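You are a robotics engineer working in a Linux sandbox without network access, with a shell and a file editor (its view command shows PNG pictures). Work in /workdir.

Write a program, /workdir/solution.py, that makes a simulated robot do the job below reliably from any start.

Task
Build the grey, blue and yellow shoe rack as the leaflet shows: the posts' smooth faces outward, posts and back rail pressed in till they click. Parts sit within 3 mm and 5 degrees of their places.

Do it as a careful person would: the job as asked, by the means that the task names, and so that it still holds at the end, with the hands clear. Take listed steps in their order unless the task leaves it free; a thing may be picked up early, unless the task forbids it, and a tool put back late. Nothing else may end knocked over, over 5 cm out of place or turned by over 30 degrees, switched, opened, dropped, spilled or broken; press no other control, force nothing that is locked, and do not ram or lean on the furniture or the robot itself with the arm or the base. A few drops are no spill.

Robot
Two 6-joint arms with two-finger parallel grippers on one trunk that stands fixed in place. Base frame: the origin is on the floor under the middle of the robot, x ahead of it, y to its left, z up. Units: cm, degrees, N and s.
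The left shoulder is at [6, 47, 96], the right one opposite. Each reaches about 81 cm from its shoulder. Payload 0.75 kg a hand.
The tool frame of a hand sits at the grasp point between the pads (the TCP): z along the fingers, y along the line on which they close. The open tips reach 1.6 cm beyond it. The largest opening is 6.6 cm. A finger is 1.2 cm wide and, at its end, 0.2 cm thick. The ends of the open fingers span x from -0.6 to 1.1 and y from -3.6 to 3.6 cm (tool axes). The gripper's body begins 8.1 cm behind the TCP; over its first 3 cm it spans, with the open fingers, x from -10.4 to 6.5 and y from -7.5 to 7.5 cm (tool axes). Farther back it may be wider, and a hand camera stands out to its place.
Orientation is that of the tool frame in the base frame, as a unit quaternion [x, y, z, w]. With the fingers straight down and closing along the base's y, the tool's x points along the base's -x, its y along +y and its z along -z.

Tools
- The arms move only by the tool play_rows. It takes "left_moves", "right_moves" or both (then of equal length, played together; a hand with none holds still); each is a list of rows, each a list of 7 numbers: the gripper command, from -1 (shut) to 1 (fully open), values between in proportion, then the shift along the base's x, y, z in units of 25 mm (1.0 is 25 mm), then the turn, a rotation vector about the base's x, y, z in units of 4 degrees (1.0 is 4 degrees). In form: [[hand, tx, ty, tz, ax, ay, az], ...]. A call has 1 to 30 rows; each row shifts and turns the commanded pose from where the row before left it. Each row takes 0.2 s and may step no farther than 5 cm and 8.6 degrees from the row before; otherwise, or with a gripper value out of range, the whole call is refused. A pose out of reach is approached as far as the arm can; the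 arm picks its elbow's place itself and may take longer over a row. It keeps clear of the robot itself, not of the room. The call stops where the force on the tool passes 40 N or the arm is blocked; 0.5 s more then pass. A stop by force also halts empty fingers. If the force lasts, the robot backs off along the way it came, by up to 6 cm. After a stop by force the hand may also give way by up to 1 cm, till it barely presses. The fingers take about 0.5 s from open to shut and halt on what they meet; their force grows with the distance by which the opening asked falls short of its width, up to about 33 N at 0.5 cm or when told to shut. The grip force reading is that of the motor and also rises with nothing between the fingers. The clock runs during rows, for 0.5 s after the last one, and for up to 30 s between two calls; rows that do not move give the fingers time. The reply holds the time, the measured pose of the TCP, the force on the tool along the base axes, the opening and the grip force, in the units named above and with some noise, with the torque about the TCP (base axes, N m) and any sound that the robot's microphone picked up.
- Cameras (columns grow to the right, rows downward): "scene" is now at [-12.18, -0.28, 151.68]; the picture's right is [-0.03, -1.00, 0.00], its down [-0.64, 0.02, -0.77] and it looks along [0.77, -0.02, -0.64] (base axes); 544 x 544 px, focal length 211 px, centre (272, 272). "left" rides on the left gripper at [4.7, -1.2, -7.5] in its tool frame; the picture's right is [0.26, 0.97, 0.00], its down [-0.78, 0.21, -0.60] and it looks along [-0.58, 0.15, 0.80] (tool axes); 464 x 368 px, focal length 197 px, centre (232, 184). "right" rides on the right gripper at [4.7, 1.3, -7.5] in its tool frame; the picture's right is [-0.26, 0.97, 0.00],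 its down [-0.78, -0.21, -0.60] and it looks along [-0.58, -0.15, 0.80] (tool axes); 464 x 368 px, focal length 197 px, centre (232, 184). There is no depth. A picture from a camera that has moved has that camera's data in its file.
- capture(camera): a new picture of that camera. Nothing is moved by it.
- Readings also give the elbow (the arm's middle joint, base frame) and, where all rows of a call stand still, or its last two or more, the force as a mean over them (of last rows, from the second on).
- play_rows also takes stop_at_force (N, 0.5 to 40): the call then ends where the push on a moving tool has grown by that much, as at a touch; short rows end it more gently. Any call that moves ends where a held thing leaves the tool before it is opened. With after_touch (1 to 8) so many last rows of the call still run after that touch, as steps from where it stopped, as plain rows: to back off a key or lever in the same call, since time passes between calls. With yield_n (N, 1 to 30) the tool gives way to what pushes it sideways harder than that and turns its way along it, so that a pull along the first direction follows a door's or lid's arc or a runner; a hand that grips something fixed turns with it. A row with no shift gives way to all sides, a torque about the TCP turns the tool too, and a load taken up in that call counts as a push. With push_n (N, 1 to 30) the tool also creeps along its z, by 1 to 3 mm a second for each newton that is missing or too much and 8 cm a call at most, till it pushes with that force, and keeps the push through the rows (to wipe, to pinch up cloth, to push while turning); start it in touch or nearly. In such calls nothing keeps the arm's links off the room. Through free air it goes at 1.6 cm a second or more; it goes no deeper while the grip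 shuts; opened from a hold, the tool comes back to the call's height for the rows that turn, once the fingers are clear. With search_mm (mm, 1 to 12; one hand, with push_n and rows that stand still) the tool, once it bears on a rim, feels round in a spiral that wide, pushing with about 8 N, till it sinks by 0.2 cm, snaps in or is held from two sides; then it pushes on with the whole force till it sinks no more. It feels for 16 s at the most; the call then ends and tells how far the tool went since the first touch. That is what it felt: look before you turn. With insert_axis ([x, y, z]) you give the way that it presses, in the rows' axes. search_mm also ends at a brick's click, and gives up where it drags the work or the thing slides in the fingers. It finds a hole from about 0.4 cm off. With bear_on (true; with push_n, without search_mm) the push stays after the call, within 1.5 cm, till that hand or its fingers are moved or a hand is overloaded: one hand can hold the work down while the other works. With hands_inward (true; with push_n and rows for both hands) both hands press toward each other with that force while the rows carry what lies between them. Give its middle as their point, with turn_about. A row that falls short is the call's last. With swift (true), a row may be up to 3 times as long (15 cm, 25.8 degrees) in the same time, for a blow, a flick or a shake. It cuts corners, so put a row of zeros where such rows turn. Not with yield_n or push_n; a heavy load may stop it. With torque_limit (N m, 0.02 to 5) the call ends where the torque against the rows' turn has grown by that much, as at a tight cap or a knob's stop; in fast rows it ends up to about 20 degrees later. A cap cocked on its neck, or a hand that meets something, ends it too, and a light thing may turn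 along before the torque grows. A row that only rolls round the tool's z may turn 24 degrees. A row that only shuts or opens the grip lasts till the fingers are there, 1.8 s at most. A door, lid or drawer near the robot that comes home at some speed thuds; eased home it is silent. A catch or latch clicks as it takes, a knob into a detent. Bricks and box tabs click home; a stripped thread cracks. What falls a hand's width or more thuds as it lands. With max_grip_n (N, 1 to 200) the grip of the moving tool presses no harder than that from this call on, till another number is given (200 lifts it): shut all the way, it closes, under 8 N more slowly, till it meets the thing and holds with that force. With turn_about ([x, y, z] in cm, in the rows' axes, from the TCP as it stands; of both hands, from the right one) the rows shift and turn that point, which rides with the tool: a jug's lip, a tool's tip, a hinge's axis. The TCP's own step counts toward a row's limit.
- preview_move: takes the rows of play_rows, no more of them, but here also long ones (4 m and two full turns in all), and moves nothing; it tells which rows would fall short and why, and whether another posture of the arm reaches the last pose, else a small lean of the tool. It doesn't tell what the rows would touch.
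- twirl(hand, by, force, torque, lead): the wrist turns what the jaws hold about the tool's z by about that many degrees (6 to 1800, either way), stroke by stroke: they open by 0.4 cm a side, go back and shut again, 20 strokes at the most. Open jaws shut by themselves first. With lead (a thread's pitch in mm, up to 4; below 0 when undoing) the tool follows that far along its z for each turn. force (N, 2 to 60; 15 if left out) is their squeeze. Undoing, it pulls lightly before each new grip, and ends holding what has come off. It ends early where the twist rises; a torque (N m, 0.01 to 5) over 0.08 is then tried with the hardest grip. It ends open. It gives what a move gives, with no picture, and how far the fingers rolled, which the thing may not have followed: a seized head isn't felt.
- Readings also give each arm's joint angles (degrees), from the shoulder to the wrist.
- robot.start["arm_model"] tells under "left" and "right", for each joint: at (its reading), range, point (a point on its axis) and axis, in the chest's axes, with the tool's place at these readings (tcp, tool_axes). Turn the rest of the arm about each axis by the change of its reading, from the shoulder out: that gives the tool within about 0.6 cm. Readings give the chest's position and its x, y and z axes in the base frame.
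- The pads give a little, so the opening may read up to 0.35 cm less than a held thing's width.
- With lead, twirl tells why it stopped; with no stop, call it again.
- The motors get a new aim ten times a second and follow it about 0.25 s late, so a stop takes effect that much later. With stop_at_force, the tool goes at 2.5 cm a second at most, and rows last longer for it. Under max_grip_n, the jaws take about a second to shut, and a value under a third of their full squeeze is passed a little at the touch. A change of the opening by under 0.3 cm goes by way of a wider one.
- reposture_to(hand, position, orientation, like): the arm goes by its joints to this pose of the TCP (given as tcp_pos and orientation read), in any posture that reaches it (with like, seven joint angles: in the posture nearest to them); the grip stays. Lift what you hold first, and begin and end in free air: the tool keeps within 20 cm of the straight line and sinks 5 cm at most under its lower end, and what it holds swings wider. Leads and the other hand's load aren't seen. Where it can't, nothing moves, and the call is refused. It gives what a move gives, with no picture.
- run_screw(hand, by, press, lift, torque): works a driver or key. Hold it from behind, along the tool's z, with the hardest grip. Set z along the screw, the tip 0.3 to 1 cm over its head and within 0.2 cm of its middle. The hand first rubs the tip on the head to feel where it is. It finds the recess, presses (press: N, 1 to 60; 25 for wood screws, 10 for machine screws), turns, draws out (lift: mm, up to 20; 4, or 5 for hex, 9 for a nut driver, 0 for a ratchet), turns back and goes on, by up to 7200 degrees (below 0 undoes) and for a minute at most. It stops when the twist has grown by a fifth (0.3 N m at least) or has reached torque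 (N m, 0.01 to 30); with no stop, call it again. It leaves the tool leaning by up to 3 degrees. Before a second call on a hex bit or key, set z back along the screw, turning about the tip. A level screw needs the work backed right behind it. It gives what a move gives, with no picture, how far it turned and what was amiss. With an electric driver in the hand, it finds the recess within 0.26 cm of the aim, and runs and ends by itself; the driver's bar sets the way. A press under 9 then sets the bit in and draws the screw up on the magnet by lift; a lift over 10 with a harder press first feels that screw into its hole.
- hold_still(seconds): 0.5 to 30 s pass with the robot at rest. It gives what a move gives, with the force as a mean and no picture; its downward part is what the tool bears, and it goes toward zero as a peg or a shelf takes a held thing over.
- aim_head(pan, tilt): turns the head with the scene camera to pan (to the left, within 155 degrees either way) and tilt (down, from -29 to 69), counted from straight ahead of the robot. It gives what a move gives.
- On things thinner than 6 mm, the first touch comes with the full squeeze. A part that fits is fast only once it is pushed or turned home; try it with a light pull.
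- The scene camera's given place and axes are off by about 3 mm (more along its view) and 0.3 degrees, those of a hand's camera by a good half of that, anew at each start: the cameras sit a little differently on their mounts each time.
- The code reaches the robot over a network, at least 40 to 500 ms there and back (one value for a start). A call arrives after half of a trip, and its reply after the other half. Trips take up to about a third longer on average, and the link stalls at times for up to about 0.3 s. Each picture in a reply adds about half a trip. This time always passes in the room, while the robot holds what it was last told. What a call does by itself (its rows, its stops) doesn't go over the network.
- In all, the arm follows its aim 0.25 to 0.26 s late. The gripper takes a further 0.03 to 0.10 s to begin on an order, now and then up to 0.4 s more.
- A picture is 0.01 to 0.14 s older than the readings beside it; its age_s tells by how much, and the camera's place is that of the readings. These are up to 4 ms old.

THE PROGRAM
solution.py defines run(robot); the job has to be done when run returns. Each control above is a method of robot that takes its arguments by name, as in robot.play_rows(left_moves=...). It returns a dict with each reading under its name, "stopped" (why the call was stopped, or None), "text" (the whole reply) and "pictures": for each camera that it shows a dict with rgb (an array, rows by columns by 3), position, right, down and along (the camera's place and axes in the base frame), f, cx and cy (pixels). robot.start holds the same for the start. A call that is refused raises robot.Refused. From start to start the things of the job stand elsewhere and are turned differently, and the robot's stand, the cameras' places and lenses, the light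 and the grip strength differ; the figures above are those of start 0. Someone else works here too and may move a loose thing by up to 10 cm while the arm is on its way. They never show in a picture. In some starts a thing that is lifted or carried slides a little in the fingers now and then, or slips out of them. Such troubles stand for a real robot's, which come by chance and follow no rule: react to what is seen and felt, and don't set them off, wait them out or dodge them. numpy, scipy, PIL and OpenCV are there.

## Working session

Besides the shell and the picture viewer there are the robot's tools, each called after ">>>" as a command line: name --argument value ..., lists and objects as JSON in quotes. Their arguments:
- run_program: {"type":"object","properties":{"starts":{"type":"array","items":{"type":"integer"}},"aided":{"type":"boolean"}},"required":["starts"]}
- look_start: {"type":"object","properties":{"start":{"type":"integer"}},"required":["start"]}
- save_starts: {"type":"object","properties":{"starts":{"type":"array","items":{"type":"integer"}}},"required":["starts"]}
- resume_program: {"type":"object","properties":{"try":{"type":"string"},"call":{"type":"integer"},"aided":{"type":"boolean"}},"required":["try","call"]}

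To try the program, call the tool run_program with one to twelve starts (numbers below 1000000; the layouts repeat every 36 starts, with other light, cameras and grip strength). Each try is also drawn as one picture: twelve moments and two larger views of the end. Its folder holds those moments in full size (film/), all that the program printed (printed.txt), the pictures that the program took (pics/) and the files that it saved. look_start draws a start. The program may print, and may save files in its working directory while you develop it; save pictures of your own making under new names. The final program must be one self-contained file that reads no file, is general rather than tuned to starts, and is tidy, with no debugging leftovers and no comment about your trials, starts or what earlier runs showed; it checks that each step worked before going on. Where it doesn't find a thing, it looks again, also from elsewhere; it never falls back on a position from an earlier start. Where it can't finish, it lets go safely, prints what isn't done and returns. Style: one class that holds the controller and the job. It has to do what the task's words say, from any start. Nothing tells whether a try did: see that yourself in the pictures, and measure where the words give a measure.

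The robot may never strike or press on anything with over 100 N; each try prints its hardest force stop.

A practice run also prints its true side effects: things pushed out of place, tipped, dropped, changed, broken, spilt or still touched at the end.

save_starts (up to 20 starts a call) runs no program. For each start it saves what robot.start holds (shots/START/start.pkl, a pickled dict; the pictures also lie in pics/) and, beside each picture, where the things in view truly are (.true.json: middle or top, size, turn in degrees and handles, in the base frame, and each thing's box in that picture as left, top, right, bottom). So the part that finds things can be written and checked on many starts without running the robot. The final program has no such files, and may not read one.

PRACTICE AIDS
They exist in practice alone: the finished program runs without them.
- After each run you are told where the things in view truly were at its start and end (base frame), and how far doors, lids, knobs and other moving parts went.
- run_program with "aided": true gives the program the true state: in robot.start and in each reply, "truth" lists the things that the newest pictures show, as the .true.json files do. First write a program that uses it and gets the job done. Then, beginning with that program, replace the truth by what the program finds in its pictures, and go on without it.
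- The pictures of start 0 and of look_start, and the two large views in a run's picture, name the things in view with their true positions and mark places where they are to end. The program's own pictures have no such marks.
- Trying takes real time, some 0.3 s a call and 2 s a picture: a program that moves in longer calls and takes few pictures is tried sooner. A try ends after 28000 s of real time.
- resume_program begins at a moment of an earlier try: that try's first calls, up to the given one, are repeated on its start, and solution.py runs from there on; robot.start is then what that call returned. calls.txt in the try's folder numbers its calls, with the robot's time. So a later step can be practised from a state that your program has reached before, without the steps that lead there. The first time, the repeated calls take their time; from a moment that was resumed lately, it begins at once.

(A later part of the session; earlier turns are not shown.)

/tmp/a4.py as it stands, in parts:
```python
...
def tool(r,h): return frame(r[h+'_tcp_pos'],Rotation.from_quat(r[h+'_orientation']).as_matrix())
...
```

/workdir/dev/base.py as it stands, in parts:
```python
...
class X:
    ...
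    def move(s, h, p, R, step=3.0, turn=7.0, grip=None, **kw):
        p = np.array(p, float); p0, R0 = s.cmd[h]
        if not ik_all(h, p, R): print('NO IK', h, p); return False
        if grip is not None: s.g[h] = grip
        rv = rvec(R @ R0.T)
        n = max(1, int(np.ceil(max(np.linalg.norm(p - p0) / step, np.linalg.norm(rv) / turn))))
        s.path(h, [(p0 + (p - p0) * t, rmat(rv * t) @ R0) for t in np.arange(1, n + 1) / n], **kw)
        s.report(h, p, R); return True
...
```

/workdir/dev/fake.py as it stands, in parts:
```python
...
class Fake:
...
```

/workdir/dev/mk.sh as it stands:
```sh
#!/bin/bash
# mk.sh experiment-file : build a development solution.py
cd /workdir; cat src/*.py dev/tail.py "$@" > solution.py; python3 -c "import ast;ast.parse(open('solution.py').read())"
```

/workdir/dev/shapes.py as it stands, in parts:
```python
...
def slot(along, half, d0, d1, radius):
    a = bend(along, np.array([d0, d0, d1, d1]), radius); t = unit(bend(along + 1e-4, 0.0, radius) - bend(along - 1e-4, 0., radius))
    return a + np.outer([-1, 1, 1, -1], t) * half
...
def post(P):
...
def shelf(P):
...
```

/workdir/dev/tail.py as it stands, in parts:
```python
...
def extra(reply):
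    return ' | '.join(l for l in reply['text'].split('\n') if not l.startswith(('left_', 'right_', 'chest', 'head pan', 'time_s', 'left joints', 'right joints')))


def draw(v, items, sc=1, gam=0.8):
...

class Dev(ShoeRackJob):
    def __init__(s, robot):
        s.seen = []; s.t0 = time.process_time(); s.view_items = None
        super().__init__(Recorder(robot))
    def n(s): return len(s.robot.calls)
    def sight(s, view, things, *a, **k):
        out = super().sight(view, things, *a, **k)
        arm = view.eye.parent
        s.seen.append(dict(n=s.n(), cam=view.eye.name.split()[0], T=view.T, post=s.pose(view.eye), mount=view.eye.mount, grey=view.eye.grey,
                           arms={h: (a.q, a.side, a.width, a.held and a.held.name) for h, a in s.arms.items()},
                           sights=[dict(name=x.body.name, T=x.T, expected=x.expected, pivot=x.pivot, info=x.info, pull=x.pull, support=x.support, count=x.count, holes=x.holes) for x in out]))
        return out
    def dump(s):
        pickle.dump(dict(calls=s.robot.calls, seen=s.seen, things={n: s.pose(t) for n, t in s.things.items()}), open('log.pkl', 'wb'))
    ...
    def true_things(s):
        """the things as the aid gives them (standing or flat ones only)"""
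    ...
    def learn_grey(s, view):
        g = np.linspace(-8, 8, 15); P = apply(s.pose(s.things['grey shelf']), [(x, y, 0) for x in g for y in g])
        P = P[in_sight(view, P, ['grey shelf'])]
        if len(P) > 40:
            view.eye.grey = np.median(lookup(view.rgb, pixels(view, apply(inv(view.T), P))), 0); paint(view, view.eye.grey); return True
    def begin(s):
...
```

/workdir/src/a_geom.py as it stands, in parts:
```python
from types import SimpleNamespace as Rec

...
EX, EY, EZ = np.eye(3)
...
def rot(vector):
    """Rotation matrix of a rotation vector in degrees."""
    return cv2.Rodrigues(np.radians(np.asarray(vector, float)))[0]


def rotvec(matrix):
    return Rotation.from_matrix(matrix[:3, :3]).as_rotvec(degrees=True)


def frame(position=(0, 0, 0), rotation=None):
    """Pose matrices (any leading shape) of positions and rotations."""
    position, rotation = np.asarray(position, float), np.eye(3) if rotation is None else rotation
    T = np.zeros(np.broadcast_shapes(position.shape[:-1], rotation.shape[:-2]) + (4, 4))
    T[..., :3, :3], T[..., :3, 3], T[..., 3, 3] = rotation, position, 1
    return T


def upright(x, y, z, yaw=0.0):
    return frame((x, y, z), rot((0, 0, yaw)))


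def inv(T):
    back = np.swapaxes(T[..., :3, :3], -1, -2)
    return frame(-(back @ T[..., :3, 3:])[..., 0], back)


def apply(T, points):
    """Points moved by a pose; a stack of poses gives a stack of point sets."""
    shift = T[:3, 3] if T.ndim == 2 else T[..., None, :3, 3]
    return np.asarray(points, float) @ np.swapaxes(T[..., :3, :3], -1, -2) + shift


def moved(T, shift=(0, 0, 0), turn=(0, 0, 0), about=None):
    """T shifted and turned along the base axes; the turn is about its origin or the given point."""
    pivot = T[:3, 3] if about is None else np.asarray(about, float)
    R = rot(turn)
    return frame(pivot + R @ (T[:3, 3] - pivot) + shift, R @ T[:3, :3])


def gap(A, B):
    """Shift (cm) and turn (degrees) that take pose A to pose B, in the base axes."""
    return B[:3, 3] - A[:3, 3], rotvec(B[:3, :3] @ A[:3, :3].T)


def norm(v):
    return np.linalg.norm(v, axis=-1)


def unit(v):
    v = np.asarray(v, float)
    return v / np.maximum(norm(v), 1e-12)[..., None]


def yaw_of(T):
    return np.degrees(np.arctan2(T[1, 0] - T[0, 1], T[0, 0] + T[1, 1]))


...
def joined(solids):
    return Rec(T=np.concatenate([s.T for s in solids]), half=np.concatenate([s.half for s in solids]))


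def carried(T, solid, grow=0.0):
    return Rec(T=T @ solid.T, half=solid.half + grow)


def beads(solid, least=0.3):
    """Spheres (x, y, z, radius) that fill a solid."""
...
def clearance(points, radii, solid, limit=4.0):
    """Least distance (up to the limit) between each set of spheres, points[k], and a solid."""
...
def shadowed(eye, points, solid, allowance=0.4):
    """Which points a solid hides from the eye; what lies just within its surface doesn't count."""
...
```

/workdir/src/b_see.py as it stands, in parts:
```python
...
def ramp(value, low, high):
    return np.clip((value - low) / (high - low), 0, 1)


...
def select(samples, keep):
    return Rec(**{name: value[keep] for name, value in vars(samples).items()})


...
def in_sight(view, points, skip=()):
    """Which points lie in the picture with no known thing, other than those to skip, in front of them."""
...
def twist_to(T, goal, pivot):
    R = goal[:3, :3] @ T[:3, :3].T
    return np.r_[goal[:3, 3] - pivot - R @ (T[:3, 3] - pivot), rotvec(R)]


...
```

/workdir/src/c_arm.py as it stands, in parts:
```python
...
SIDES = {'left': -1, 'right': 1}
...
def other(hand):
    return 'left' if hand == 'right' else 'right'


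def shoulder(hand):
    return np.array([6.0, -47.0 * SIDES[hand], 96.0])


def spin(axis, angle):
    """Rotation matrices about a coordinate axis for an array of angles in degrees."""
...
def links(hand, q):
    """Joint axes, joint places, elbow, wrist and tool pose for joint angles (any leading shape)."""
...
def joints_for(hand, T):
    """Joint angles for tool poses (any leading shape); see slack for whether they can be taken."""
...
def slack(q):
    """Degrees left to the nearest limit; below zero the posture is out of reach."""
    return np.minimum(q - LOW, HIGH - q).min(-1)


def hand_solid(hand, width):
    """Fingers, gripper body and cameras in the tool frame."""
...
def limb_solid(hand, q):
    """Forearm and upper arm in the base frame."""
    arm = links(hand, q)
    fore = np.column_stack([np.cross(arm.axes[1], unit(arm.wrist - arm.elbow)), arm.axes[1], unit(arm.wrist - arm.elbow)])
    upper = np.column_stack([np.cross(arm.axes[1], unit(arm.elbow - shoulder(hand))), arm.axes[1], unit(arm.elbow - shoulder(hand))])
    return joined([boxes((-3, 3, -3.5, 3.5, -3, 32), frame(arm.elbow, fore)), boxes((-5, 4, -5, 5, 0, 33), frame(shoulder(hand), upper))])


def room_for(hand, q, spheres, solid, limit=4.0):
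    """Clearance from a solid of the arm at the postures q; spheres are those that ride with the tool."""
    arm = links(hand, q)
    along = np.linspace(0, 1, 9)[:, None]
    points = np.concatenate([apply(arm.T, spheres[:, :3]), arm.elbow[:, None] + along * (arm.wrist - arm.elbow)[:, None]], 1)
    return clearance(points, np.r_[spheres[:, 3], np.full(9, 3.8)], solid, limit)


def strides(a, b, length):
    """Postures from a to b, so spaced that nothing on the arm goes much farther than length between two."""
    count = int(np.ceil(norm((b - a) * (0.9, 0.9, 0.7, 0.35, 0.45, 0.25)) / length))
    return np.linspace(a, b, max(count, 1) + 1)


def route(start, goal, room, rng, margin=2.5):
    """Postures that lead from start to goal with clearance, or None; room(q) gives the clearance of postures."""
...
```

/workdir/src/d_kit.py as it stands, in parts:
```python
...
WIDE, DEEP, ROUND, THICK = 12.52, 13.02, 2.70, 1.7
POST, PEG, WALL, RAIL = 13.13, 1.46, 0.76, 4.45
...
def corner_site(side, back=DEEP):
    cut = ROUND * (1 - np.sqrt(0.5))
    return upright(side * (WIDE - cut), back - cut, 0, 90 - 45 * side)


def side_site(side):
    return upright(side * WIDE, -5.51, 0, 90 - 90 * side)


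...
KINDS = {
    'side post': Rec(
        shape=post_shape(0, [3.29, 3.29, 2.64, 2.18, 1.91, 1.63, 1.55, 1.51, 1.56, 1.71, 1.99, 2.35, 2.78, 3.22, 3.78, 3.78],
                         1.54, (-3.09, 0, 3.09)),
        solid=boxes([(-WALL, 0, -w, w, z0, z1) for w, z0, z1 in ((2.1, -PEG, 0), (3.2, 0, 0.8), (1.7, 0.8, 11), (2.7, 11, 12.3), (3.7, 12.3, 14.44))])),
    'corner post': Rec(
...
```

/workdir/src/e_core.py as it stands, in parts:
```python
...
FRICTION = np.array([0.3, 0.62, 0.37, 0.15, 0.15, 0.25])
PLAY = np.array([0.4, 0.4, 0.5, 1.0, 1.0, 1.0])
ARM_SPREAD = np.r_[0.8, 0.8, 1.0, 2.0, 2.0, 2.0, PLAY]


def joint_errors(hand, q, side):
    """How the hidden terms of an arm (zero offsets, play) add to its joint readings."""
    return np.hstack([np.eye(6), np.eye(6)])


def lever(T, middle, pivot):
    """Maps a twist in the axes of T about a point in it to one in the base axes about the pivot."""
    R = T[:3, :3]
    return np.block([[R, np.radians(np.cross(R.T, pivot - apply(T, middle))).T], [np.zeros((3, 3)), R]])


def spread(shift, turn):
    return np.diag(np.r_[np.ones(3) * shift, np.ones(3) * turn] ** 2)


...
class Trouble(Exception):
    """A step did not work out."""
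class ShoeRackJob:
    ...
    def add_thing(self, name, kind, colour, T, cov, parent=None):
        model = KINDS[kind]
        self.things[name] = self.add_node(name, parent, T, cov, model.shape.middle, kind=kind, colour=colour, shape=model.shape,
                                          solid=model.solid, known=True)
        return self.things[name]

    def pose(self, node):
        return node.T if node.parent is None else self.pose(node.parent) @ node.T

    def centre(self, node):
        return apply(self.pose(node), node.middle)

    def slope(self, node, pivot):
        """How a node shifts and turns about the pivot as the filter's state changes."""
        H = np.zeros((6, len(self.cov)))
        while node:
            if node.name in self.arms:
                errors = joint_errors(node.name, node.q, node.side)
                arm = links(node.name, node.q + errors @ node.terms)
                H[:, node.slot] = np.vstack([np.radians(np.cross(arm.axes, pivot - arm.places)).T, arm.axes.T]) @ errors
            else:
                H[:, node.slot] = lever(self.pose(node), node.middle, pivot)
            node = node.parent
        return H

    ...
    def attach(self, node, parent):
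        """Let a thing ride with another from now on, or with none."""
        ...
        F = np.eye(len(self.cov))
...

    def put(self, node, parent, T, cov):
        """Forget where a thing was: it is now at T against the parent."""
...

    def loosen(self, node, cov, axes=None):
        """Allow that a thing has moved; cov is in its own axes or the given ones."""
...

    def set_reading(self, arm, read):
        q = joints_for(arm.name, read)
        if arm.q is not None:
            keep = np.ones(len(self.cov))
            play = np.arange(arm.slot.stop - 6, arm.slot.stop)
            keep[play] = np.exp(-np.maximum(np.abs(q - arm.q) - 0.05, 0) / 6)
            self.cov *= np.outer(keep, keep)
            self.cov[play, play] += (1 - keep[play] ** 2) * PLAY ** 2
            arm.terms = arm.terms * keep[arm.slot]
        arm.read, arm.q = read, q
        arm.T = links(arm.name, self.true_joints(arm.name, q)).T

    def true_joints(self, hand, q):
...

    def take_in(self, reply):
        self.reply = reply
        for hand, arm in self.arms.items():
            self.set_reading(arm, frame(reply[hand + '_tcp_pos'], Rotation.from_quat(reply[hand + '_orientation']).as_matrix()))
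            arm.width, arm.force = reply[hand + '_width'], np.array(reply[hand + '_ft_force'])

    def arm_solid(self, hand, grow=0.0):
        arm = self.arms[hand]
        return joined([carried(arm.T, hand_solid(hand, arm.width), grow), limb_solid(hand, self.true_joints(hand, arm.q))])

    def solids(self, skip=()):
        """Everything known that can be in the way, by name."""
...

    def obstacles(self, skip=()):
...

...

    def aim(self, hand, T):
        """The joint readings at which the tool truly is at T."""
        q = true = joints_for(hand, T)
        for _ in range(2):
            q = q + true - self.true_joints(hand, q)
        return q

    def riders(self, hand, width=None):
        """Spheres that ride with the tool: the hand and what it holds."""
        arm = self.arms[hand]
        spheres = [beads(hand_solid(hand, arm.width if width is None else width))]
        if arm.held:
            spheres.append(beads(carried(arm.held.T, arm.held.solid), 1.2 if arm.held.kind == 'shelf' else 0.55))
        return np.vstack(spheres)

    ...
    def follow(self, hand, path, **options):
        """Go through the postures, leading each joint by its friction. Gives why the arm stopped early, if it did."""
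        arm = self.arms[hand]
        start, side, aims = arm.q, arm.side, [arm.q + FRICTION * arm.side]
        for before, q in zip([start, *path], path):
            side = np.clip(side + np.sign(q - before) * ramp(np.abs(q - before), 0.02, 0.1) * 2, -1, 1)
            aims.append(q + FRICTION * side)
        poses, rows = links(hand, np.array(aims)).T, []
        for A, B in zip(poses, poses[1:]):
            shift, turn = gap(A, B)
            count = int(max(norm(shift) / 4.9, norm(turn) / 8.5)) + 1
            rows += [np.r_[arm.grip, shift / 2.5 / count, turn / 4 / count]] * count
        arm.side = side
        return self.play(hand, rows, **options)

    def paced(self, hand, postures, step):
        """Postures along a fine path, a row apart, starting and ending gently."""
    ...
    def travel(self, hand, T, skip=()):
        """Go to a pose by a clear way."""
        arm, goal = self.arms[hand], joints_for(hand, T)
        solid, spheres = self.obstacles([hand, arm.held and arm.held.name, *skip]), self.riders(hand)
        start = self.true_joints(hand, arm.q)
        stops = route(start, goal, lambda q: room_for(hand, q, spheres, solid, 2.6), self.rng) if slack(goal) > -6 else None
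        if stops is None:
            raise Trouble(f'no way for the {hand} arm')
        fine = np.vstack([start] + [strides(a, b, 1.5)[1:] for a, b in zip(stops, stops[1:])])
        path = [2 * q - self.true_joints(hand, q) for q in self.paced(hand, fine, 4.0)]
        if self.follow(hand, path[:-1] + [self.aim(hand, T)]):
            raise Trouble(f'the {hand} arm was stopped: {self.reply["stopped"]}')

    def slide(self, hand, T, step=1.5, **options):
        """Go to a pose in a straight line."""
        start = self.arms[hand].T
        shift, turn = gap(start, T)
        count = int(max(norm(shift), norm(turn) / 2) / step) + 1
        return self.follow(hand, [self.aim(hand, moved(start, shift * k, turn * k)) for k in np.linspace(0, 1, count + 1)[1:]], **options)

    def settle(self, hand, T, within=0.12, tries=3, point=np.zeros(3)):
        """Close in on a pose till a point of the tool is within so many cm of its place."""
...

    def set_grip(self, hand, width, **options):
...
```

View /tmp/m2.png

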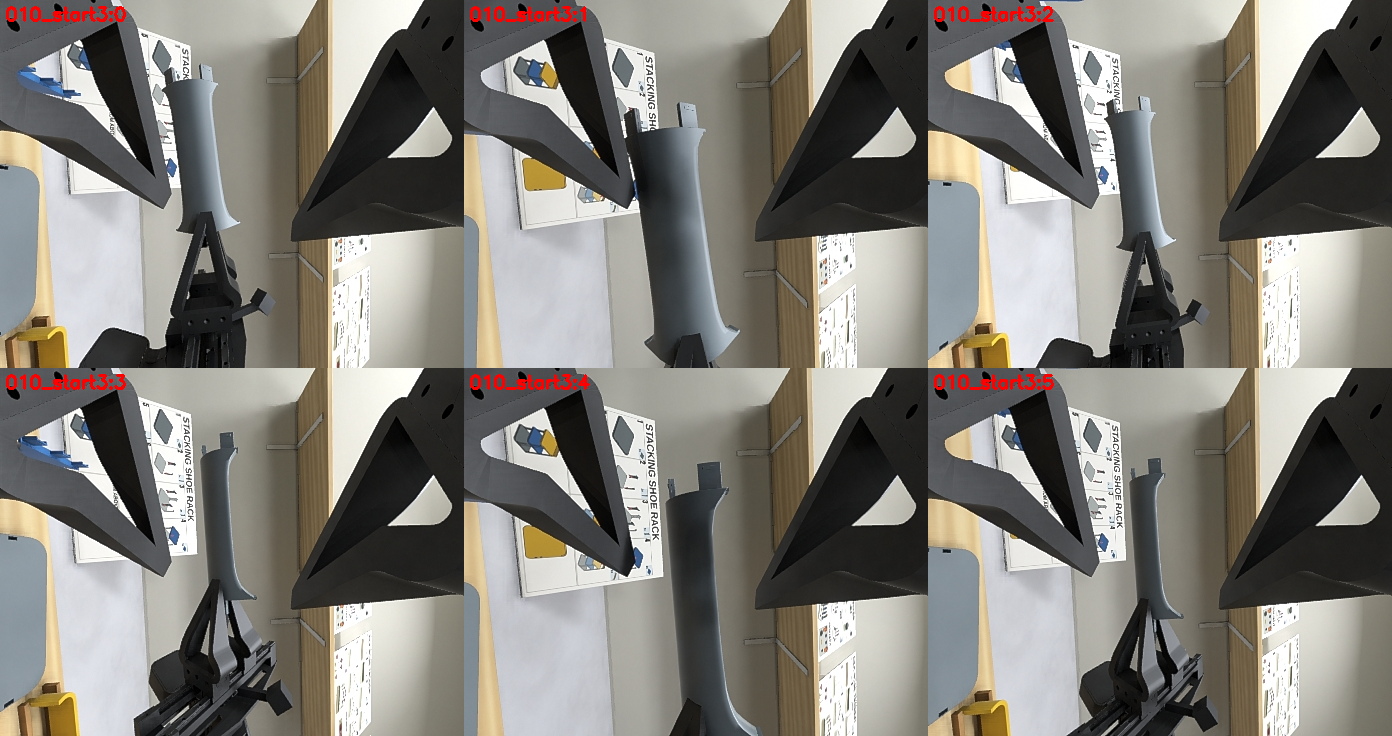

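```bash
cd /workdir; cat >> src/d_kit.py <<'EOF'


def grip_set(rows):
    """Grips from rows (point, way of the fingers, closing line, width, cost to hold, cost to press in), each both ways up."""
    rows = [(frame(point, np.column_stack([np.cross(s * closing, way), s * closing, way])), *rest)
            for point, way, closing, *rest in rows for s in (1, -1)]
    return Rec(**dict(zip(('T', 'width', 'hold', 'press'), map(np.array, zip(*rows)))))


def leaning(pitch, toward):
    """The way straight down, swung by pitch degrees toward a level direction."""
    return np.sin(np.radians(pitch)) * toward - np.cos(np.radians(pitch)) * EZ


def post_grips(corner):
    rows = []
    for s in (1, -1):
        for pitch in (0, 10) if corner else (0, 15, 30, 45, 60):
            if pitch or s > 0:
                rows.append(((-0.4, 0, 12.5 if corner else 11.8), leaning(s * pitch, EY), EX, 0.8, pitch / 60, pitch / 40))
        for z in (2.8, 5.2, 8.0):
            for pitch in (60, 75, 90, 110, 130) if corner else (35, 50, 70, 90, 110, 130):
                rows.append(((-0.63, 0.3 * s, z) if corner else (-0.38, 0, z), leaning(s * pitch, EY), EX, 1.3 if corner else 0.8,
                             0.6 if corner else 0.2, 1.2 if corner else 0.8))
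        for z in (4.0, 6.8):
            for pitch in (45, 60, 75, 90, 110, 130):
                rows.append(((-0.8 if corner else -0.38, 0, z), leaning(s * pitch, EX), EY, 3.6 if corner else 3.05, 0.6, 1.3))
            for pitch in (70, 90, 110):
                ground = 0 if s > 0 and corner else (-2.05 if corner else -0.38 + 0.38 * s)
                point = np.array([ground - 0.3 * s, 0, z]) - 1.6 * leaning(s * pitch, EX) - 0.6 * s * abs(np.cos(np.radians(pitch))) * EX
                rows.append((point, leaning(s * pitch, EX), EY, 3.6 if corner else 3.05, 1.0 + abs(pitch - 90) / 60, 2.5))
    return grip_set(rows)


def shelf_grips():
    rows = []
    for k in range(4):
        T = upright(0, 0, -THICK / 2, 90 * k)
        out, half = (WIDE, DEEP) if k % 2 == 0 else (DEEP, WIDE)
        for along in (-9.5, -5.0, -1.5, 1.5, 5.0, 9.5):
            for swing in (-45, -22, 0, 22, 45):
                if along * swing >= 0 or abs(along) < 9:
                    rows.append((apply(T, (out - 1.6, along, 0)), T[:3, :3] @ rot((0, 0, swing)) @ -EX, EZ, THICK,
                                 abs(along) / 12 + abs(swing) / 90, abs(along) / 12 + abs(swing) / 90))
    return grip_set(rows)


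def rail_grips():
    rows = []
    for x in (-7.5, -4, 0, 4, 7.5):
        for pitch in (-60, -45, -30, -15, 0, 15, 30, 45, 60, 150, 180, 210):
            rows.append(((x, -WALL / 2, 2.7 if pitch < 90 else 1.8), leaning(pitch, EX), EY, 0.8, abs(x) / 10 + min(abs(pitch), 60) / 120,
                         abs(x) / 3 + abs(pitch) / 60))
    return grip_set(rows)


KINDS['side post'].grips, KINDS['corner post'].grips = post_grips(False), post_grips(True)
KINDS['shelf'].grips, KINDS['rail'].grips = shelf_grips(), rail_grips()
OPENING, BACK = 2.2, 4.5


def backed(T, distance):
    return T @ frame((0, 0, -distance))


@cache
def hand_spheres(hand, width):
    return beads(hand_solid(hand, width))


@cache
def grips_of(kind):
    """The grips of a kind in which the open hand keeps off the part, and which pairs leave room for both hands."""
    grips, solid = KINDS[kind].grips, KINDS[kind].solid
    spheres = np.array([hand_spheres('left', width + OPENING) for width in grips.width])
    points = np.stack([apply(backed(grips.T, back), spheres[..., :3]) for back in (0, 2, BACK)], 1)
    keep = clearance(points, spheres[:, None, :, 3], solid).min(1) > 0.15
    grips, points, spheres = select(grips, keep), points[keep][:, ::2], spheres[keep]
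    room = np.array([clearance(points, spheres[:, None, :, 3], carried(T, hand_solid('right', width + OPENING)), 2.0).min(1)
                     for T, width in zip(grips.T, grips.width)])
    grips.apart = np.minimum(room, room.T)
    return grips
EOF
sed -i 's/^from types import SimpleNamespace as Rec/from functools import cache\nfrom types import SimpleNamespace as Rec/' src/a_geom.py
python3 - <<'EOF'
s=open('/workdir/src/e_core.py').read()
s=s.replace("PLAY = np.array([0.4, 0.4, 0.5, 1.0, 1.0, 1.0])\nARM_SPREAD = np.r_[0.8, 0.8, 1.0, 2.0, 2.0, 2.0, PLAY]","PLAY = np.array([0.08, 0.09, 0.12, 0.14, 0.14, 0.14])\nARM_SPREAD = np.r_[0.7, 0.6, 0.8, 1.7, 1.5, 1.7, PLAY]")
a=s.index('def joint_errors'); b=s.index('def lever')
s=s[:a]+s[b:]
s=s.replace('''                errors = joint_errors(node.name, node.q, node.side)
                arm = links(node.name, node.q + errors @ node.terms)
                H[:, node.slot] = np.vstack([np.radians(np.cross(arm.axes, pivot - arm.places)).T, arm.axes.T]) @ errors
''','''                arm = links(node.name, node.q)
                H[:, node.slot] = np.tile(np.vstack([np.radians(np.cross(arm.axes, pivot - arm.places)).T, arm.axes.T]), 2)
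''')
a=s.index('    def set_reading'); b=s.index('    def take_in')
s=s[:a]+'''    def set_reading(self, arm, read):
        """Take a new tool pose as read. Its joints are off by fixed zero errors and by play that changes as they move."""
        q = joints_for(arm.name, read) + arm.terms[:6] + arm.terms[6:]
        if arm.q is not None:
            keep, play = np.ones(len(self.cov)), np.arange(arm.slot.stop - 6, arm.slot.stop)
            keep[play] = np.exp(-np.abs(joints_for(arm.name, read) - joints_for(arm.name, arm.read)) / 10)
            self.cov *= np.outer(keep, keep)
            self.cov[play, play] += (1 - keep[play] ** 2) * PLAY ** 2
            arm.terms = arm.terms * keep[arm.slot]
        arm.read, arm.q, arm.T = read, q, links(arm.name, q).T

'''+s[b:]
s=s.replace("limb_solid(hand, self.true_joints(hand, arm.q))","limb_solid(hand, arm.q)")
a=s.index('    def aim(self'); b=s.index('    def riders')
s=s[:a]+s[b:]
s=s.replace("poses, rows = links(hand, np.array(aims)).T, []","poses, rows = links(hand, np.array(aims) - arm.terms[:6] - arm.terms[6:]).T, []")
s=s.replace("        return self.play(hand, rows, **options)\n","        return self.play(hand, rows + [np.r_[arm.grip, np.zeros(6)]] * 2, **options)\n")
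s=s.replace("        start = self.true_joints(hand, arm.q)\n        stops = route(start,","        stops = route(arm.q,")
s=s.replace('''        fine = np.vstack([start] + [strides(a, b, 1.5)[1:] for a, b in zip(stops, stops[1:])])
        path = [2 * q - self.true_joints(hand, q) for q in self.paced(hand, fine, 4.0)]
        if self.follow(hand, path[:-1] + [self.aim(hand, T)]):''','''        fine = np.vstack([arm.q] + [strides(a, b, 1.5)[1:] for a, b in zip(stops, stops[1:])])
        if self.follow(hand, self.paced(hand, fine, 4.0)):''')
s=s.replace("self.aim(hand, moved(","joints_for(hand, moved(")
s=s.replace("spheres = [beads(hand_solid(hand, arm.width if width is None else width))]","spheres = [hand_spheres(hand, round(arm.width, 1))]").replace("def riders(self, hand, width=None)","def riders(self, hand)")
open('/workdir/src/e_core.py','w').write(s)
EOF
cat > src/f_plan.py <<'EOF'

    # ------------------------------------------------------------ choosing grips and places

    def grip_costs(self, hand, thing, T, rise):
        """What each grip costs for a part at T that comes in or goes out from rise cm above; inf where it won't do."""
        grips = grips_of(thing.kind)
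        tools = T @ grips.T
        q = joints_for(hand, np.stack([tools, backed(tools, BACK), frame(rise * EZ) @ tools], 1))
        loose, cost = slack(q).min(1), np.full(len(tools), np.inf)
        solid = self.obstacles([thing.name, *SIDES])
        for width in np.unique(grips.width[loose > 2]):
            some = np.flatnonzero((loose > 2) & (grips.width == width))
            spheres = hand_spheres(hand, width + OPENING)
            # The fingertips may come close to things; the rest of the hand needs more room.
            spheres = spheres + np.outer(0.25 * ramp(-spheres[:, 2], -1, 1) + 0.55 * ramp(-spheres[:, 2], 2, 8), (0, 0, 0, 1))
            room = room_for(hand, q[some].reshape(-1, 6), spheres, solid, 1.5).reshape(-1, 3).min(1)
            cost[some] = np.where(room > 0.05, 0.8 * (1 - ramp(room, 0, 1.2)) + 1.2 * (1 - ramp(loose[some], 2, 14)), np.inf)
        return cost

    def meeting(self, thing, tools, widths):
        """A pose in the air at which both hands can hold a part, by the given tool poses against it."""
        count, board = 1500, self.pose(self.things['board'])[:3, 3]
        ways = {hand: tool[:3, 2] for hand, tool in tools.items()}
        across = unit(ways['right'] - ways['left'])
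        onward = unit(np.cross(across, np.cross(ways['right'] + ways['left'] + 1e-3, across)))
        turns = spin(1, self.rng.uniform(-180, 180, count) * (1 if ways['left'] @ ways['right'] < -0.6 else 0.35) + 40)
        turns = Rotation.from_rotvec(self.rng.normal(size=(count, 3)) * 18, degrees=True).as_matrix() @ turns
        places = self.rng.uniform((board[0] - 10, -12, 86), (board[0] + 12, 12, 124), (count, 3))
        poses = frame(places, turns @ np.array([onward, across, np.cross(onward, across)])) @ frame(-thing.middle)
        q = {hand: joints_for(hand, np.stack([poses @ tool, backed(poses @ tool, BACK)], 1)) for hand, tool in tools.items()}
        loose = np.minimum(slack(q['left']), slack(q['right'])).min(1)
        score = np.minimum(loose, 22) - 0.25 * places[:, 2] - 0.3 * np.abs(places[:, 0] - board[0])
        if thing.kind == 'shelf':
            score -= 25 * (1 - np.abs(poses[:, 2, 2]))
        best = np.flatnonzero(loose > 6)
        best = best[np.argsort(-score[best])[:200]]
        solid, part = self.obstacles([thing.name, *SIDES]), beads(thing.solid, 1.2)
        for some in (best[:30], best[30:]):
            if len(some):
                room = [room_for(hand, q[hand][some, k], hand_spheres(hand, widths[hand] + OPENING), solid) for hand in SIDES for k in (0, 1)]
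                clear = np.min([*room, clearance(apply(poses[some], part[:, :3]), part[:, 3], solid)], 0) > 3
                if clear.any():
                    return poses[some[clear.argmax()]]
        return None

    def plan_grips(self, thing, goal, rise=4.0, pressing=True):
        """The cheapest chain of (hand, grip, pose of the part when it is taken) that brings a part to the goal."""
        grips, hands = grips_of(thing.kind), list(SIDES)
        n = len(grips.width)
        cost = np.zeros((2 * n + 2, 2 * n + 2))
        source, sink = 2 * n, 2 * n + 1
        passing = np.where(grips.apart > 0.6, 3 + grips.hold + 1.5 * (1 - ramp(grips.apart, 0.6, 2)), 0)
        cost[:n, n:source], cost[n:source, :n] = passing, passing
        for k, hand in enumerate(hands):
            if thing.parent is self.arms[hand]:
                cost[source, k * n + thing.grip] = 1
            elif thing.parent not in self.arms.values():
                cost[source, k * n:k * n + n] = 1 + grips.hold + self.grip_costs(hand, thing, self.pose(thing), 3.0)
            cost[k * n:k * n + n, sink] = 1 + grips.press * pressing + self.grip_costs(hand, thing, goal, rise)
        cost[~np.isfinite(cost)] = 0
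        meetings = {}
        for _ in range(40):
            lengths, before = dijkstra(cost, indices=source, return_predecessors=True)
            if not np.isfinite(lengths[sink]):
                break
            chain = [before[sink]]
            while before[chain[0]] != source:
                chain.insert(0, before[chain[0]])
            for a, b in zip(chain, chain[1:]):
                if (a, b) not in meetings:
                    tools = {hands[k // n]: grips.T[k % n] for k in (a, b)}
                    if a == chain[0] and thing.parent is self.arms[hands[a // n]]:
                        tools[hands[a // n]] = inv(thing.T)
                    meetings[a, b] = self.meeting(thing, tools, {hands[k // n]: grips.width[k % n] for k in (a, b)})
                if meetings[a, b] is None:
                    cost[a, b] = cost[b, a] = 0
                    break
            else:
                poses = [self.pose(thing)] + [meetings[pair] for pair in zip(chain, chain[1:])]
                return Rec(cost=lengths[sink], steps=[(hands[k // n], k % n, T) for k, T in zip(chain, poses)])
        raise Trouble(f'no grip takes the {thing.name} to its place')

    def viewpoint(self, hand, points, skip, near=15.0, far=30.0, avoid=None):
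        """A clear tool pose from which the hand's camera sees the points well."""
        count, arm, at = 2500, self.arms[hand], points.mean(0)
        way = unit(self.rng.normal(size=(count, 3)) * (1, 1, 0.7) + unit(at - shoulder(hand)) * (1, 1, 0) - (0, 0, 0.6))
        down = unit(np.cross(way, np.cross(self.rng.normal(size=(count, 3)) - 0.7 * EZ, way)))
        R = np.stack([down, np.cross(way, down), way], -1) @ spin(1, self.rng.uniform(10, 26, count))
        distance = near + (far - near) * self.rng.uniform(size=count) ** 1.5
        eyes = at - way * distance[:, None]
        tools = frame(eyes - R @ self.eyes[hand].T[:3, 3], R)
        q = joints_for(hand, tools)
        score = -distance / near - norm(q - arm.q) / 400 - 2 * np.maximum(np.abs(way[:, 2] + 0.5) - 0.2, 0)
        if avoid is not None:
            score -= 2 * np.maximum(way @ avoid, 0) ** 2
        best = np.flatnonzero(slack(q) > 5)
        best = best[np.argsort(-score[best])[:240]]
        solid, screens, choice = self.obstacles([hand, arm.held and arm.held.name]), joined(self.solids([hand, *skip]).values()), None
        for some in np.array_split(best, 4):
            if len(some):
                some = some[room_for(hand, q[some], self.riders(hand), solid) > 2.8][:15]
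                for k in some:
                    merit = score[k] - 3 * shadowed(eyes[k], points, screens).mean()
                    if choice is None or merit > choice[0]:
                        choice = merit, tools[k]
                if len(some) and choice[0] > score[some[-1]] - 0.3:
                    break
        if choice is None:
            raise Trouble(f'no viewpoint for the {hand} camera')
        return choice[1]
EOF
cat > /tmp/p1.py <<'EOF'
import sys; sys.argv=['x']; exec(open('/workdir/dev/fake.py').read().split("if __name__")[0]); globals().update(G)
import time
for k in ('side post','corner post','shelf','rail'):
    t=time.time(); g=grips_of(k); print(k,len(KINDS[k].grips.width),len(g.width),(g.apart>0.6).mean(),time.time()-t)
def show(j,th,plan):
    g=grips_of(th.kind); return '%.1f '%plan.cost+' > '.join('%s(%.1f,%.1f,%.1f|%s w%.1f)'%(h[0],*g.T[i][:3,3],np.round(g.T[i][:3,2],1),g.width[i]) for h,i,T in plan.steps)
def sim(n,yaw,off=(-6,0),verbose=True):
    j=Dev(Fake(n)); j.true_things(); W=j.pose(j.things['board']); base=j.things['grey shelf']
    base.T=W@upright(*off,1.7,yaw); base.T[0,3]=max(base.T[0,3],40)
    for c,x in (('grey',-10.46),('blue',.54)):
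        for k,ys,yaw_,z in (('corner post',(-20.9,-29.9),-45,1.7),('side post',(21.45,30.45),-90,1.7)):
            for i,y in enumerate(ys):
                nm=f'{c} {k} {i+1}'; T=W@upright(x,y,z,yaw_)@frame((1.0 if k[0]=='c' else .38,0,0))
                if nm in j.things: j.things[nm].T=T
                else: j.add_thing(nm,k,c,T,spread(.1,1))
    T=W@upright(10.8,-26.3,3,-90)@frame((0,1.85,-1.53))
    if 'rail' in j.things: j.things['rail'].T=T
    else: j.add_thing('rail','rail','yellow',T,spread(.1,1))
    S=base.T; seq=[]; sg=1 if yaw<0 else -1
    for c,nx in (('grey','blue'),('blue','yellow')):
        seq+=[(f'{c} corner post 1',S@corner_site(-sg)),(f'{c} corner post 2',S@corner_site(sg)),(f'{c} side post 1',S@side_site(sg)),(f'{c} side post 2',S@side_site(-sg))]
        S=S@frame((0,0,14.83)); seq.append((nx+' shelf',S))
    seq.append(('rail',S@frame((0,DEEP,0)))); out=[]
    for nm,T in seq:
        th=j.things[nm]
        try: p=j.plan_grips(th,T); out.append('%4.1f'%p.cost); verbose and print(' ',nm,show(j,th,p))
        except Trouble: out.append('  --'); verbose and print(' ',nm,'none')
        th.T=T
    print(n,W[:2,3].round(0),yaw,' '.join(out))
if __name__!='lib':
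    t=time.time(); sim(0,-90); sim(0,90); print(time.time()-t)
EOF
dev/mk.sh dev/x1.py; OMP_NUM_THREADS=1 python3 /tmp/p1.py
```

```text
side post 162 144 0.21643518518518517 0.6908671855926514
corner post 138 135 0.12367626886145405 0.7103393077850342
shelf 208 168 0.7423469387755102 0.5023541450500488
rail 120 74 0.2925493060628196 0.23940086364746094
  grey corner post 1 none
  grey corner post 2 none
  grey side post 1 6.2 l(-0.4,0.0,5.2|[ 0.   0.9 -0.3] w0.8) > r(-0.4,0.0,11.8|[-0.  -0.3 -1. ] w0.8)
  grey side post 2 2.4 l(-0.4,0.0,11.8|[ 0.  0. -1.] w0.8)
  blue shelf 4.0 l(-1.5,-11.4,-0.8|[0.7 0.7 0. ] w1.7)
  blue corner post 1 7.8 r(-0.4,0.0,12.5|[ 0.   0.2 -1. ] w0.8) > l(-0.6,-0.3,5.2|[-0.  -1.  -0.3] w1.3)
  blue corner post 2 10.4 r(-0.4,0.0,12.5|[ 0.  0. -1.] w0.8) > l(-0.6,-0.3,2.8|[-0. -1. -0.] w1.3) > r(-0.6,0.3,8.0|[ 0.  1. -0.] w1.3)
  blue side post 1 6.3 l(-0.4,0.0,11.8|[ 0.   0.3 -1. ] w0.8) > r(-0.4,0.0,2.8|[ 0.   0.9 -0.3] w0.8)
  blue side post 2 9.0 l(-0.4,0.0,11.8|[ 0.  0. -1.] w0.8) > r(-0.4,0.0,5.2|[ 0.  -0.8  0.6] w0.8) > l(-0.4,0.0,11.8|[-0.  -0.3 -1. ] w0.8)
  yellow shelf 2.2 r(1.5,-11.4,-0.8|[0. 1. 0.] w1.7)
  rail none
0 [53. -2.] -90   --   --  6.2  2.4  4.0  7.8 10.4  6.3  9.0  2.2   --
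  grey corner post 1 7.7 r(-2.0,0.0,4.5|[ 0.9  0.  -0.3] w3.6) > l(-0.4,0.0,12.5|[ 0.  0. -1.] w0.8)
  grey corner post 2 2.0 r(-0.4,0.0,12.5|[ 0.  0. -1.] w0.8)
  grey side post 1 12.7 l(-0.4,0.0,5.2|[ 0.   0.9 -0.3] w0.8) > r(-0.4,0.0,11.8|[-0.  -0.3 -1. ] w0.8) > l(-0.4,0.0,5.2|[ 0.  -0.8  0.6] w0.8) > r(-0.4,0.0,11.8|[ 0.   0.3 -1. ] w0.8)
  grey side post 2 3.7 l(-0.4,0.0,11.8|[-0.  -0.3 -1. ] w0.8)
  blue shelf 5.9 l(1.5,-11.4,-0.8|[0. 1. 0.] w1.7) > r(-10.9,1.5,-0.8|[ 0.9 -0.4  0. ] w1.7)
  blue corner post 1 7.0 r(-0.4,0.0,12.5|[ 0.   0.2 -1. ] w0.8) > l(-0.6,0.3,5.2|[ 0.  1. -0.] w1.3)
  blue corner post 2 2.0 r(-0.4,0.0,12.5|[ 0.  0. -1.] w0.8)
  blue side post 1 7.8 l(-0.4,0.0,11.8|[ 0.   0.3 -1. ] w0.8) > r(-0.4,0.0,4.0|[-1.  -0.  -0.3] w3.0)
  blue side post 2 9.2 l(-0.4,0.0,11.8|[ 0.  0. -1.] w0.8) > r(-0.4,0.0,2.8|[0.  0.8 0.6] w0.8) > l(-0.4,0.0,8.0|[-0.  -0.6 -0.8] w0.8)
  yellow shelf 5.4 r(1.5,-11.4,-0.8|[0. 1. 0.] w1.7) > l(-1.5,11.4,-0.8|[-0. -1.  0.] w1.7)
  rail none
0 [53. -2.] 90  7.7  2.0 12.7  3.7  5.9  7.0  2.0  7.8  9.2  5.4   --
1.0362722873687744
```

```bash
cd /workdir; cat > src/g_hands.py <<'EOF'

    # ------------------------------------------------------------ taking and passing

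    def landmarks(self, view, but):
        """The few resting things that fix the camera's pose best."""
        ranked = []
        for thing in self.things.values():
            if thing.known and thing not in but and thing.parent not in self.arms.values() and thing.kind != 'board':
                points = apply(self.pose(thing), thing.shape.V[::max(len(thing.shape.V) // 25, 1)])
                size = {'shelf': 4, 'rail': 1.5}.get(thing.kind, 1) / norm(self.centre(thing) - view.T[:3, 3])
                ranked.append((size * in_sight(view, points, [thing.name]).mean(), thing))
        return [thing for merit, thing in sorted(ranked, key=lambda pair: -pair[0])[:3] if merit > 0.005]

    def look(self, camera, *things):
        """Take a picture and find the things in it, one after the other. Gives their sights."""
        view = self.snap(camera)
        marks = self.landmarks(view, things)
        if marks:
            self.sight(view, marks)
        return [self.sight(view, [thing])[0] for thing in things]

    def park(self, hand):
        home = frame((26, -40 * SIDES[hand], 116), np.diag([-1.0, 1, -1]))
        if norm(gap(self.arms[hand].T, home)[0]) > 3:
            self.travel(hand, home)

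    def take(self, hand, thing, grip):
        """Close a hand on a part that lies, stands or is held by the other hand."""
        arm, grips, giver = self.arms[hand], grips_of(thing.kind), self.arms[other(hand)]
        tool, width = grips.T[grip], grips.width[grip]
        self.set_grip(hand, width + OPENING)
        self.travel(hand, backed(self.pose(thing) @ tool, BACK))
        self.look(hand, thing)
        self.slide(hand, backed(self.pose(thing) @ tool, BACK))
        self.slide(hand, self.pose(thing) @ tool, stop_at_force=15)
        self.settle(hand, self.pose(thing) @ tool)
        self.set_grip(hand, 0)
        if not width - 0.6 < arm.width < width + 0.6:
            print('odd width', arm.width, width)
        held = inv(arm.T) @ self.pose(thing)
        if giver.held is thing:
            self.let_go(giver.name)
        # The pads centre the part and lay it flat between them; along them it stays as it was.
        shift, turn = gap(np.eye(4), held @ tool)
        self.put(thing, arm, frame(shift * (1, 0, 1), rot(turn * (0, 1, 0))) @ inv(tool), np.zeros((6, 6)))
        self.unsettle(thing, 1.0)
        arm.held, thing.grip = thing, grip

    def unsettle(self, thing, amount):
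        """Allow that a held part has slid and swung about the point where it is gripped."""
        arm = thing.parent
        turn = np.linalg.solve(lever(self.pose(thing), thing.middle, arm.T[:3, 3]), lever(arm.T, np.zeros(3), arm.T[:3, 3]))
        self.loosen(thing, amount ** 2 * turn @ spread((0.2, 0.1, 0.2), (1.5, 2.5, 2.0)) @ turn.T)

    def let_go(self, hand):
        arm = self.arms[hand]
        self.set_grip(hand, arm.width + OPENING)
        arm.held = None
        self.slide(hand, backed(arm.T, BACK))

    def bring(self, thing, T):
        """Carry a held part to a pose."""
        self.travel(thing.parent.name, T @ inv(thing.T))

    def fetch(self, thing, goal):
        """Get a part into the hand, and the grip, that can put it in its place."""
        while True:
            steps = self.plan_grips(thing, goal).steps
            if thing.parent not in self.arms.values():
                hand, grip, _ = steps[0]
                self.park(other(hand))
                self.take(hand, thing, grip)
                self.slide(hand, moved(self.arms[hand].T, (6.5 if thing.kind == 'shelf' else 3.5) * EZ), 1.0)
            elif len(steps) > 1:
                hand, grip, T = steps[1]
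                self.park(hand)
                self.bring(thing, T)
                self.take(hand, thing, grip)
            else:
                return thing.parent.name
EOF
python3 - <<'EOF'
s=open('/workdir/dev/tail.py').read()
s=s.replace("        return out\n    def dump","""        if s.pics:
            items = [(x.body, x.T, (0, 0, 255) if x.support >= .55 else (255, 0, 255)) for x in out]
            s.view_items = items + (s.view_items[1] if s.view_items and s.view_items[0] is view else []); im = draw(view, s.view_items); s.view_items = (view, s.view_items)
            os.makedirs('dbg', exist_ok=True); cv2.imwrite('dbg/%03d.jpg' % s.n(), im, [cv2.IMWRITE_JPEG_QUALITY, 92])
        return out
    def log(s, *a):
        with open('notes.txt', 'a') as f: print('[%d]' % s.n(), *a, file=f)
    def look(s, camera, *things):
        out = super().look(camera, *things)
        s.log('look', camera, *['%s n%d s%.2f d%s' % (x.body.name, x.count, x.support, twist_to(x.expected, x.T, x.pivot).round(1).tolist()) for x in out])
        return out
    def play(s, hand, rows, **o):
        r = super().play(hand, rows, **o)
        if extra(s.reply) or r: s.log('play', hand, o, r, extra(s.reply))
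        return r
    def take(s, hand, thing, grip):
        g = grips_of(thing.kind); s.log('take', hand, thing.name, g.T[grip][:3, 3], g.T[grip][:3, 2], g.width[grip])
        super().take(hand, thing, grip); s.log('  width', s.arms[hand].width)
    def snap(s, camera):
        v = super().snap(camera)
        if not getattr(v.eye, 'taught', False): v.eye.taught = s.learn_grey(v)
        return v
    def calibrate(s):
        c = s.centre(s.things['grey shelf'])
        for h in SIDES:
            for k in range(3):
                s.travel(h, s.viewpoint(h, np.array([c + (0, -8 * SIDES[h], 2)]), [], 25, 35, avoid=s.arms[h].T[:3, 2] * .8)); v = s.snap(h)
                s.sight(v, [t for t in s.things.values() if t.kind != 'board'])
            s.park(h)
    def dump""")
s=s.replace("class Dev(ShoeRackJob):\n","class Dev(ShoeRackJob):\n    pics = True\n")
open('/workdir/dev/tail.py','w').write(s)
EOF
cat > dev/x2.py <<'EOF'
class Exp(Dev):
    def rel(s, post, goal):
        d = inv(goal) @ s.pose(post); return np.r_[d[:3, 3], rotvec(d)]
    def fit(s, post, shelf, site, mode):
        goal = lambda z: s.pose(shelf) @ site @ frame((0, 0, z))
        hand = s.fetch(post, goal(0)); eye = other(hand); arm = s.arms[hand]
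        s.park(eye); s.bring(post, goal(4.0)); s.look(hand, shelf, post)
        pts = apply(goal(0), [(-.5, y, z) for y in (-1.6, 1.6) for z in (0.3, 2, 5, 9)])
        s.travel(eye, s.viewpoint(eye, pts, [post.name, shelf.name])); s.look(eye, shelf, post)
        s.settle(hand, goal(2.2) @ inv(post.T), point=post.T[:3, 3]); s.look(eye, shelf, post)
        s.settle(hand, goal(1.75) @ inv(post.T), .06, 5, point=post.T[:3, 3]); s.log('hover', s.rel(post, goal(0)), arm.force)
        if mode == 0:
            s.slide(hand, goal(0.6) @ inv(post.T), 0.3, stop_at_force=8); s.log('lowered', s.rel(post, goal(0)), arm.force)
            s.unsettle(post, .5); s.loosen(shelf, spread((.1, .1, 0), (0, 0, .5))); s.look(eye, shelf, post); s.log('seen', s.rel(post, goal(0)))
        s.play(hand, [np.r_[-1, np.zeros(6)]] * 5, push_n=12, search_mm=4, insert_axis=[0, 0, -1]); s.log('searched', s.rel(post, goal(0)), arm.force)
        s.unsettle(post, .5); s.loosen(shelf, spread((.2, .2, 0), (0, 0, 1))); s.look(eye, shelf, post); s.log('seen', s.rel(post, goal(0)))
        if s.rel(post, goal(0))[2] > 0.1:
            s.play(hand, [np.r_[-1, np.zeros(6)]] * 10, push_n=28, insert_axis=[0, 0, -1]); s.log('pushed', s.rel(post, goal(0)), arm.force)
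            s.unsettle(post, .5); s.loosen(shelf, spread((.2, .2, 0), (0, 0, 1))); s.look(eye, shelf, post); s.log('seen', s.rel(post, goal(0)))
        s.attach(post, shelf); s.let_go(hand); s.loosen(post, spread(.1, 1.5)); s.loosen(shelf, spread((.2, .2, 0), (0, 0, 1))); s.look(eye, shelf, post); s.log('left', s.rel(post, goal(0)))
    def go(s):
        s.begin(); s.calibrate()
        T = s.things; shelf = T['grey shelf']; sg = 1 if yaw_of(shelf.T) < 0 else -1
        for k, (name, site) in enumerate([('grey corner post 1', corner_site(sg)), ('grey side post 1', side_site(-sg)), ('grey side post 2', side_site(sg)), ('grey corner post 2', corner_site(-sg))]):
            try: s.fit(T[name], shelf, site, k % 2)
            except Trouble as e:
                s.log('trouble', e)
                if any(a.held for a in s.arms.values()): break
EOF
dev/mk.sh dev/x2.py; export OMP_NUM_THREADS=1; rm -f /tmp/fake/notes.txt; python3 dev/fake.py 3 | tail -5; grep -E "take|trouble" /tmp/fake/notes.txt;  rm -f /tmp/fake/notes.txt; python3 dev/fake.py 5 | tail -5; grep -E "take|trouble" /tmp/fake/notes.txt
```

```text
  File "solution.py", line 1154, in viewpoint
    raise Trouble(f'no viewpoint for the {hand} camera')
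Trouble: no viewpoint for the left camera

cpu 1 s, 9 calls, time 10
odd width 0.6 1.3
odd width 0.6 3.6
odd width 0.6 1.3
odd width 0.6 3.6
cpu 16 s, 237 calls, time 289
[21] take right grey corner post 1 [-0.4  0.  12.5] [ 0.  0. -1.] 0.8
[32] take left grey corner post 1 [-0.8  0.   6.8] [ 0.97  0.   -0.26] 3.6
[45] take right grey corner post 1 [-0.63 -0.3   2.8 ] [ 0.   -0.77  0.64] 1.3
[59] take left grey corner post 1 [-0.8  0.   6.8] [ 0.97  0.   -0.26] 3.6
[92] take left grey side post 1 [-0.4  0.  11.8] [ 0.  0. -1.] 0.8
[123] take left grey side post 2 [-0.4  0.  11.8] [-0.   -0.26 -0.97] 0.8
[134] take right grey side post 2 [-0.38  0.    5.2 ] [ 0.    0.94 -0.34] 0.8
[167] take right grey corner post 2 [-0.4  0.  12.5] [ 0.  0. -1.] 0.8
[178] take left grey corner post 2 [-0.63 -0.3   2.8 ] [ 0.   -0.77  0.64] 1.3
[191] take right grey corner post 2 [-0.8  0.   6.8] [ 0.97  0.   -0.26] 3.6
[204] take left grey corner post 2 [-0.4  0.  12.5] [-0.   -0.17 -0.98] 0.8grep: /tmp/fake/notes.txt: No such file or directory
```

```bash
cd /workdir; python3 - <<'EOF'
s=open('/workdir/src/f_plan.py').read()
a=s.index("        best = best[np.argsort(-score[best])[:240]]"); b=s.index("        if choice is None:\n            raise")
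s=s[:a]+'''        best = best[np.argsort(-score[best])]
        solid, screens, choice = self.obstacles([hand, arm.held and arm.held.name]), joined(self.solids([hand, *skip]).values()), None
        for first in range(0, len(best), 60):
            if choice and choice[0] > score[best[first]] - 0.3:
                break
            some = best[first:first + 60]
            for k in some[room_for(hand, q[some], self.riders(hand), solid) > 2.8][:20]:
                merit = score[k] - 3 * shadowed(eyes[k], points, screens).mean()
                if choice is None or merit > choice[0]:
                    choice = merit, tools[k]
'''+s[b:]
s=s.replace("count, arm, at = 2500,","count, arm, at = 4000,")
open('/workdir/src/f_plan.py','w').write(s)
EOF
dev/mk.sh dev/x2.py; export OMP_NUM_THREADS=1; rm -f /tmp/fake/notes.txt; python3 dev/fake.py 3 | tail -5; grep -E "take|trouble" /tmp/fake/notes.txt
```

```text
odd width 0.6 3.05
odd width 0.6 3.05
cpu 14 s, 196 calls, time 231
[21] take right grey corner post 1 [-0.4  0.  12.5] [ 0.  0. -1.] 0.8
[54] take left grey side post 1 [-0.4  0.  11.8] [ 0.    0.71 -0.71] 0.8
[65] take right grey side post 1 [-0.38  0.    6.8 ] [ 0.97  0.   -0.26] 3.05
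[98] take left grey side post 2 [-0.4  0.  11.8] [ 0.  0. -1.] 0.8
[106] take right grey side post 2 [-1.9  0.   6.8] [ 1.  0. -0.] 3.05
[120] take left grey side post 2 [-0.38  0.    2.8 ] [ 0.   -0.77  0.64] 0.8
[133] take right grey side post 2 [-0.4  0.  11.8] [ 0.  0. -1.] 0.8
[166] take right grey corner post 2 [-0.4  0.  12.5] [-0.   -0.17 -0.98] 0.8
```

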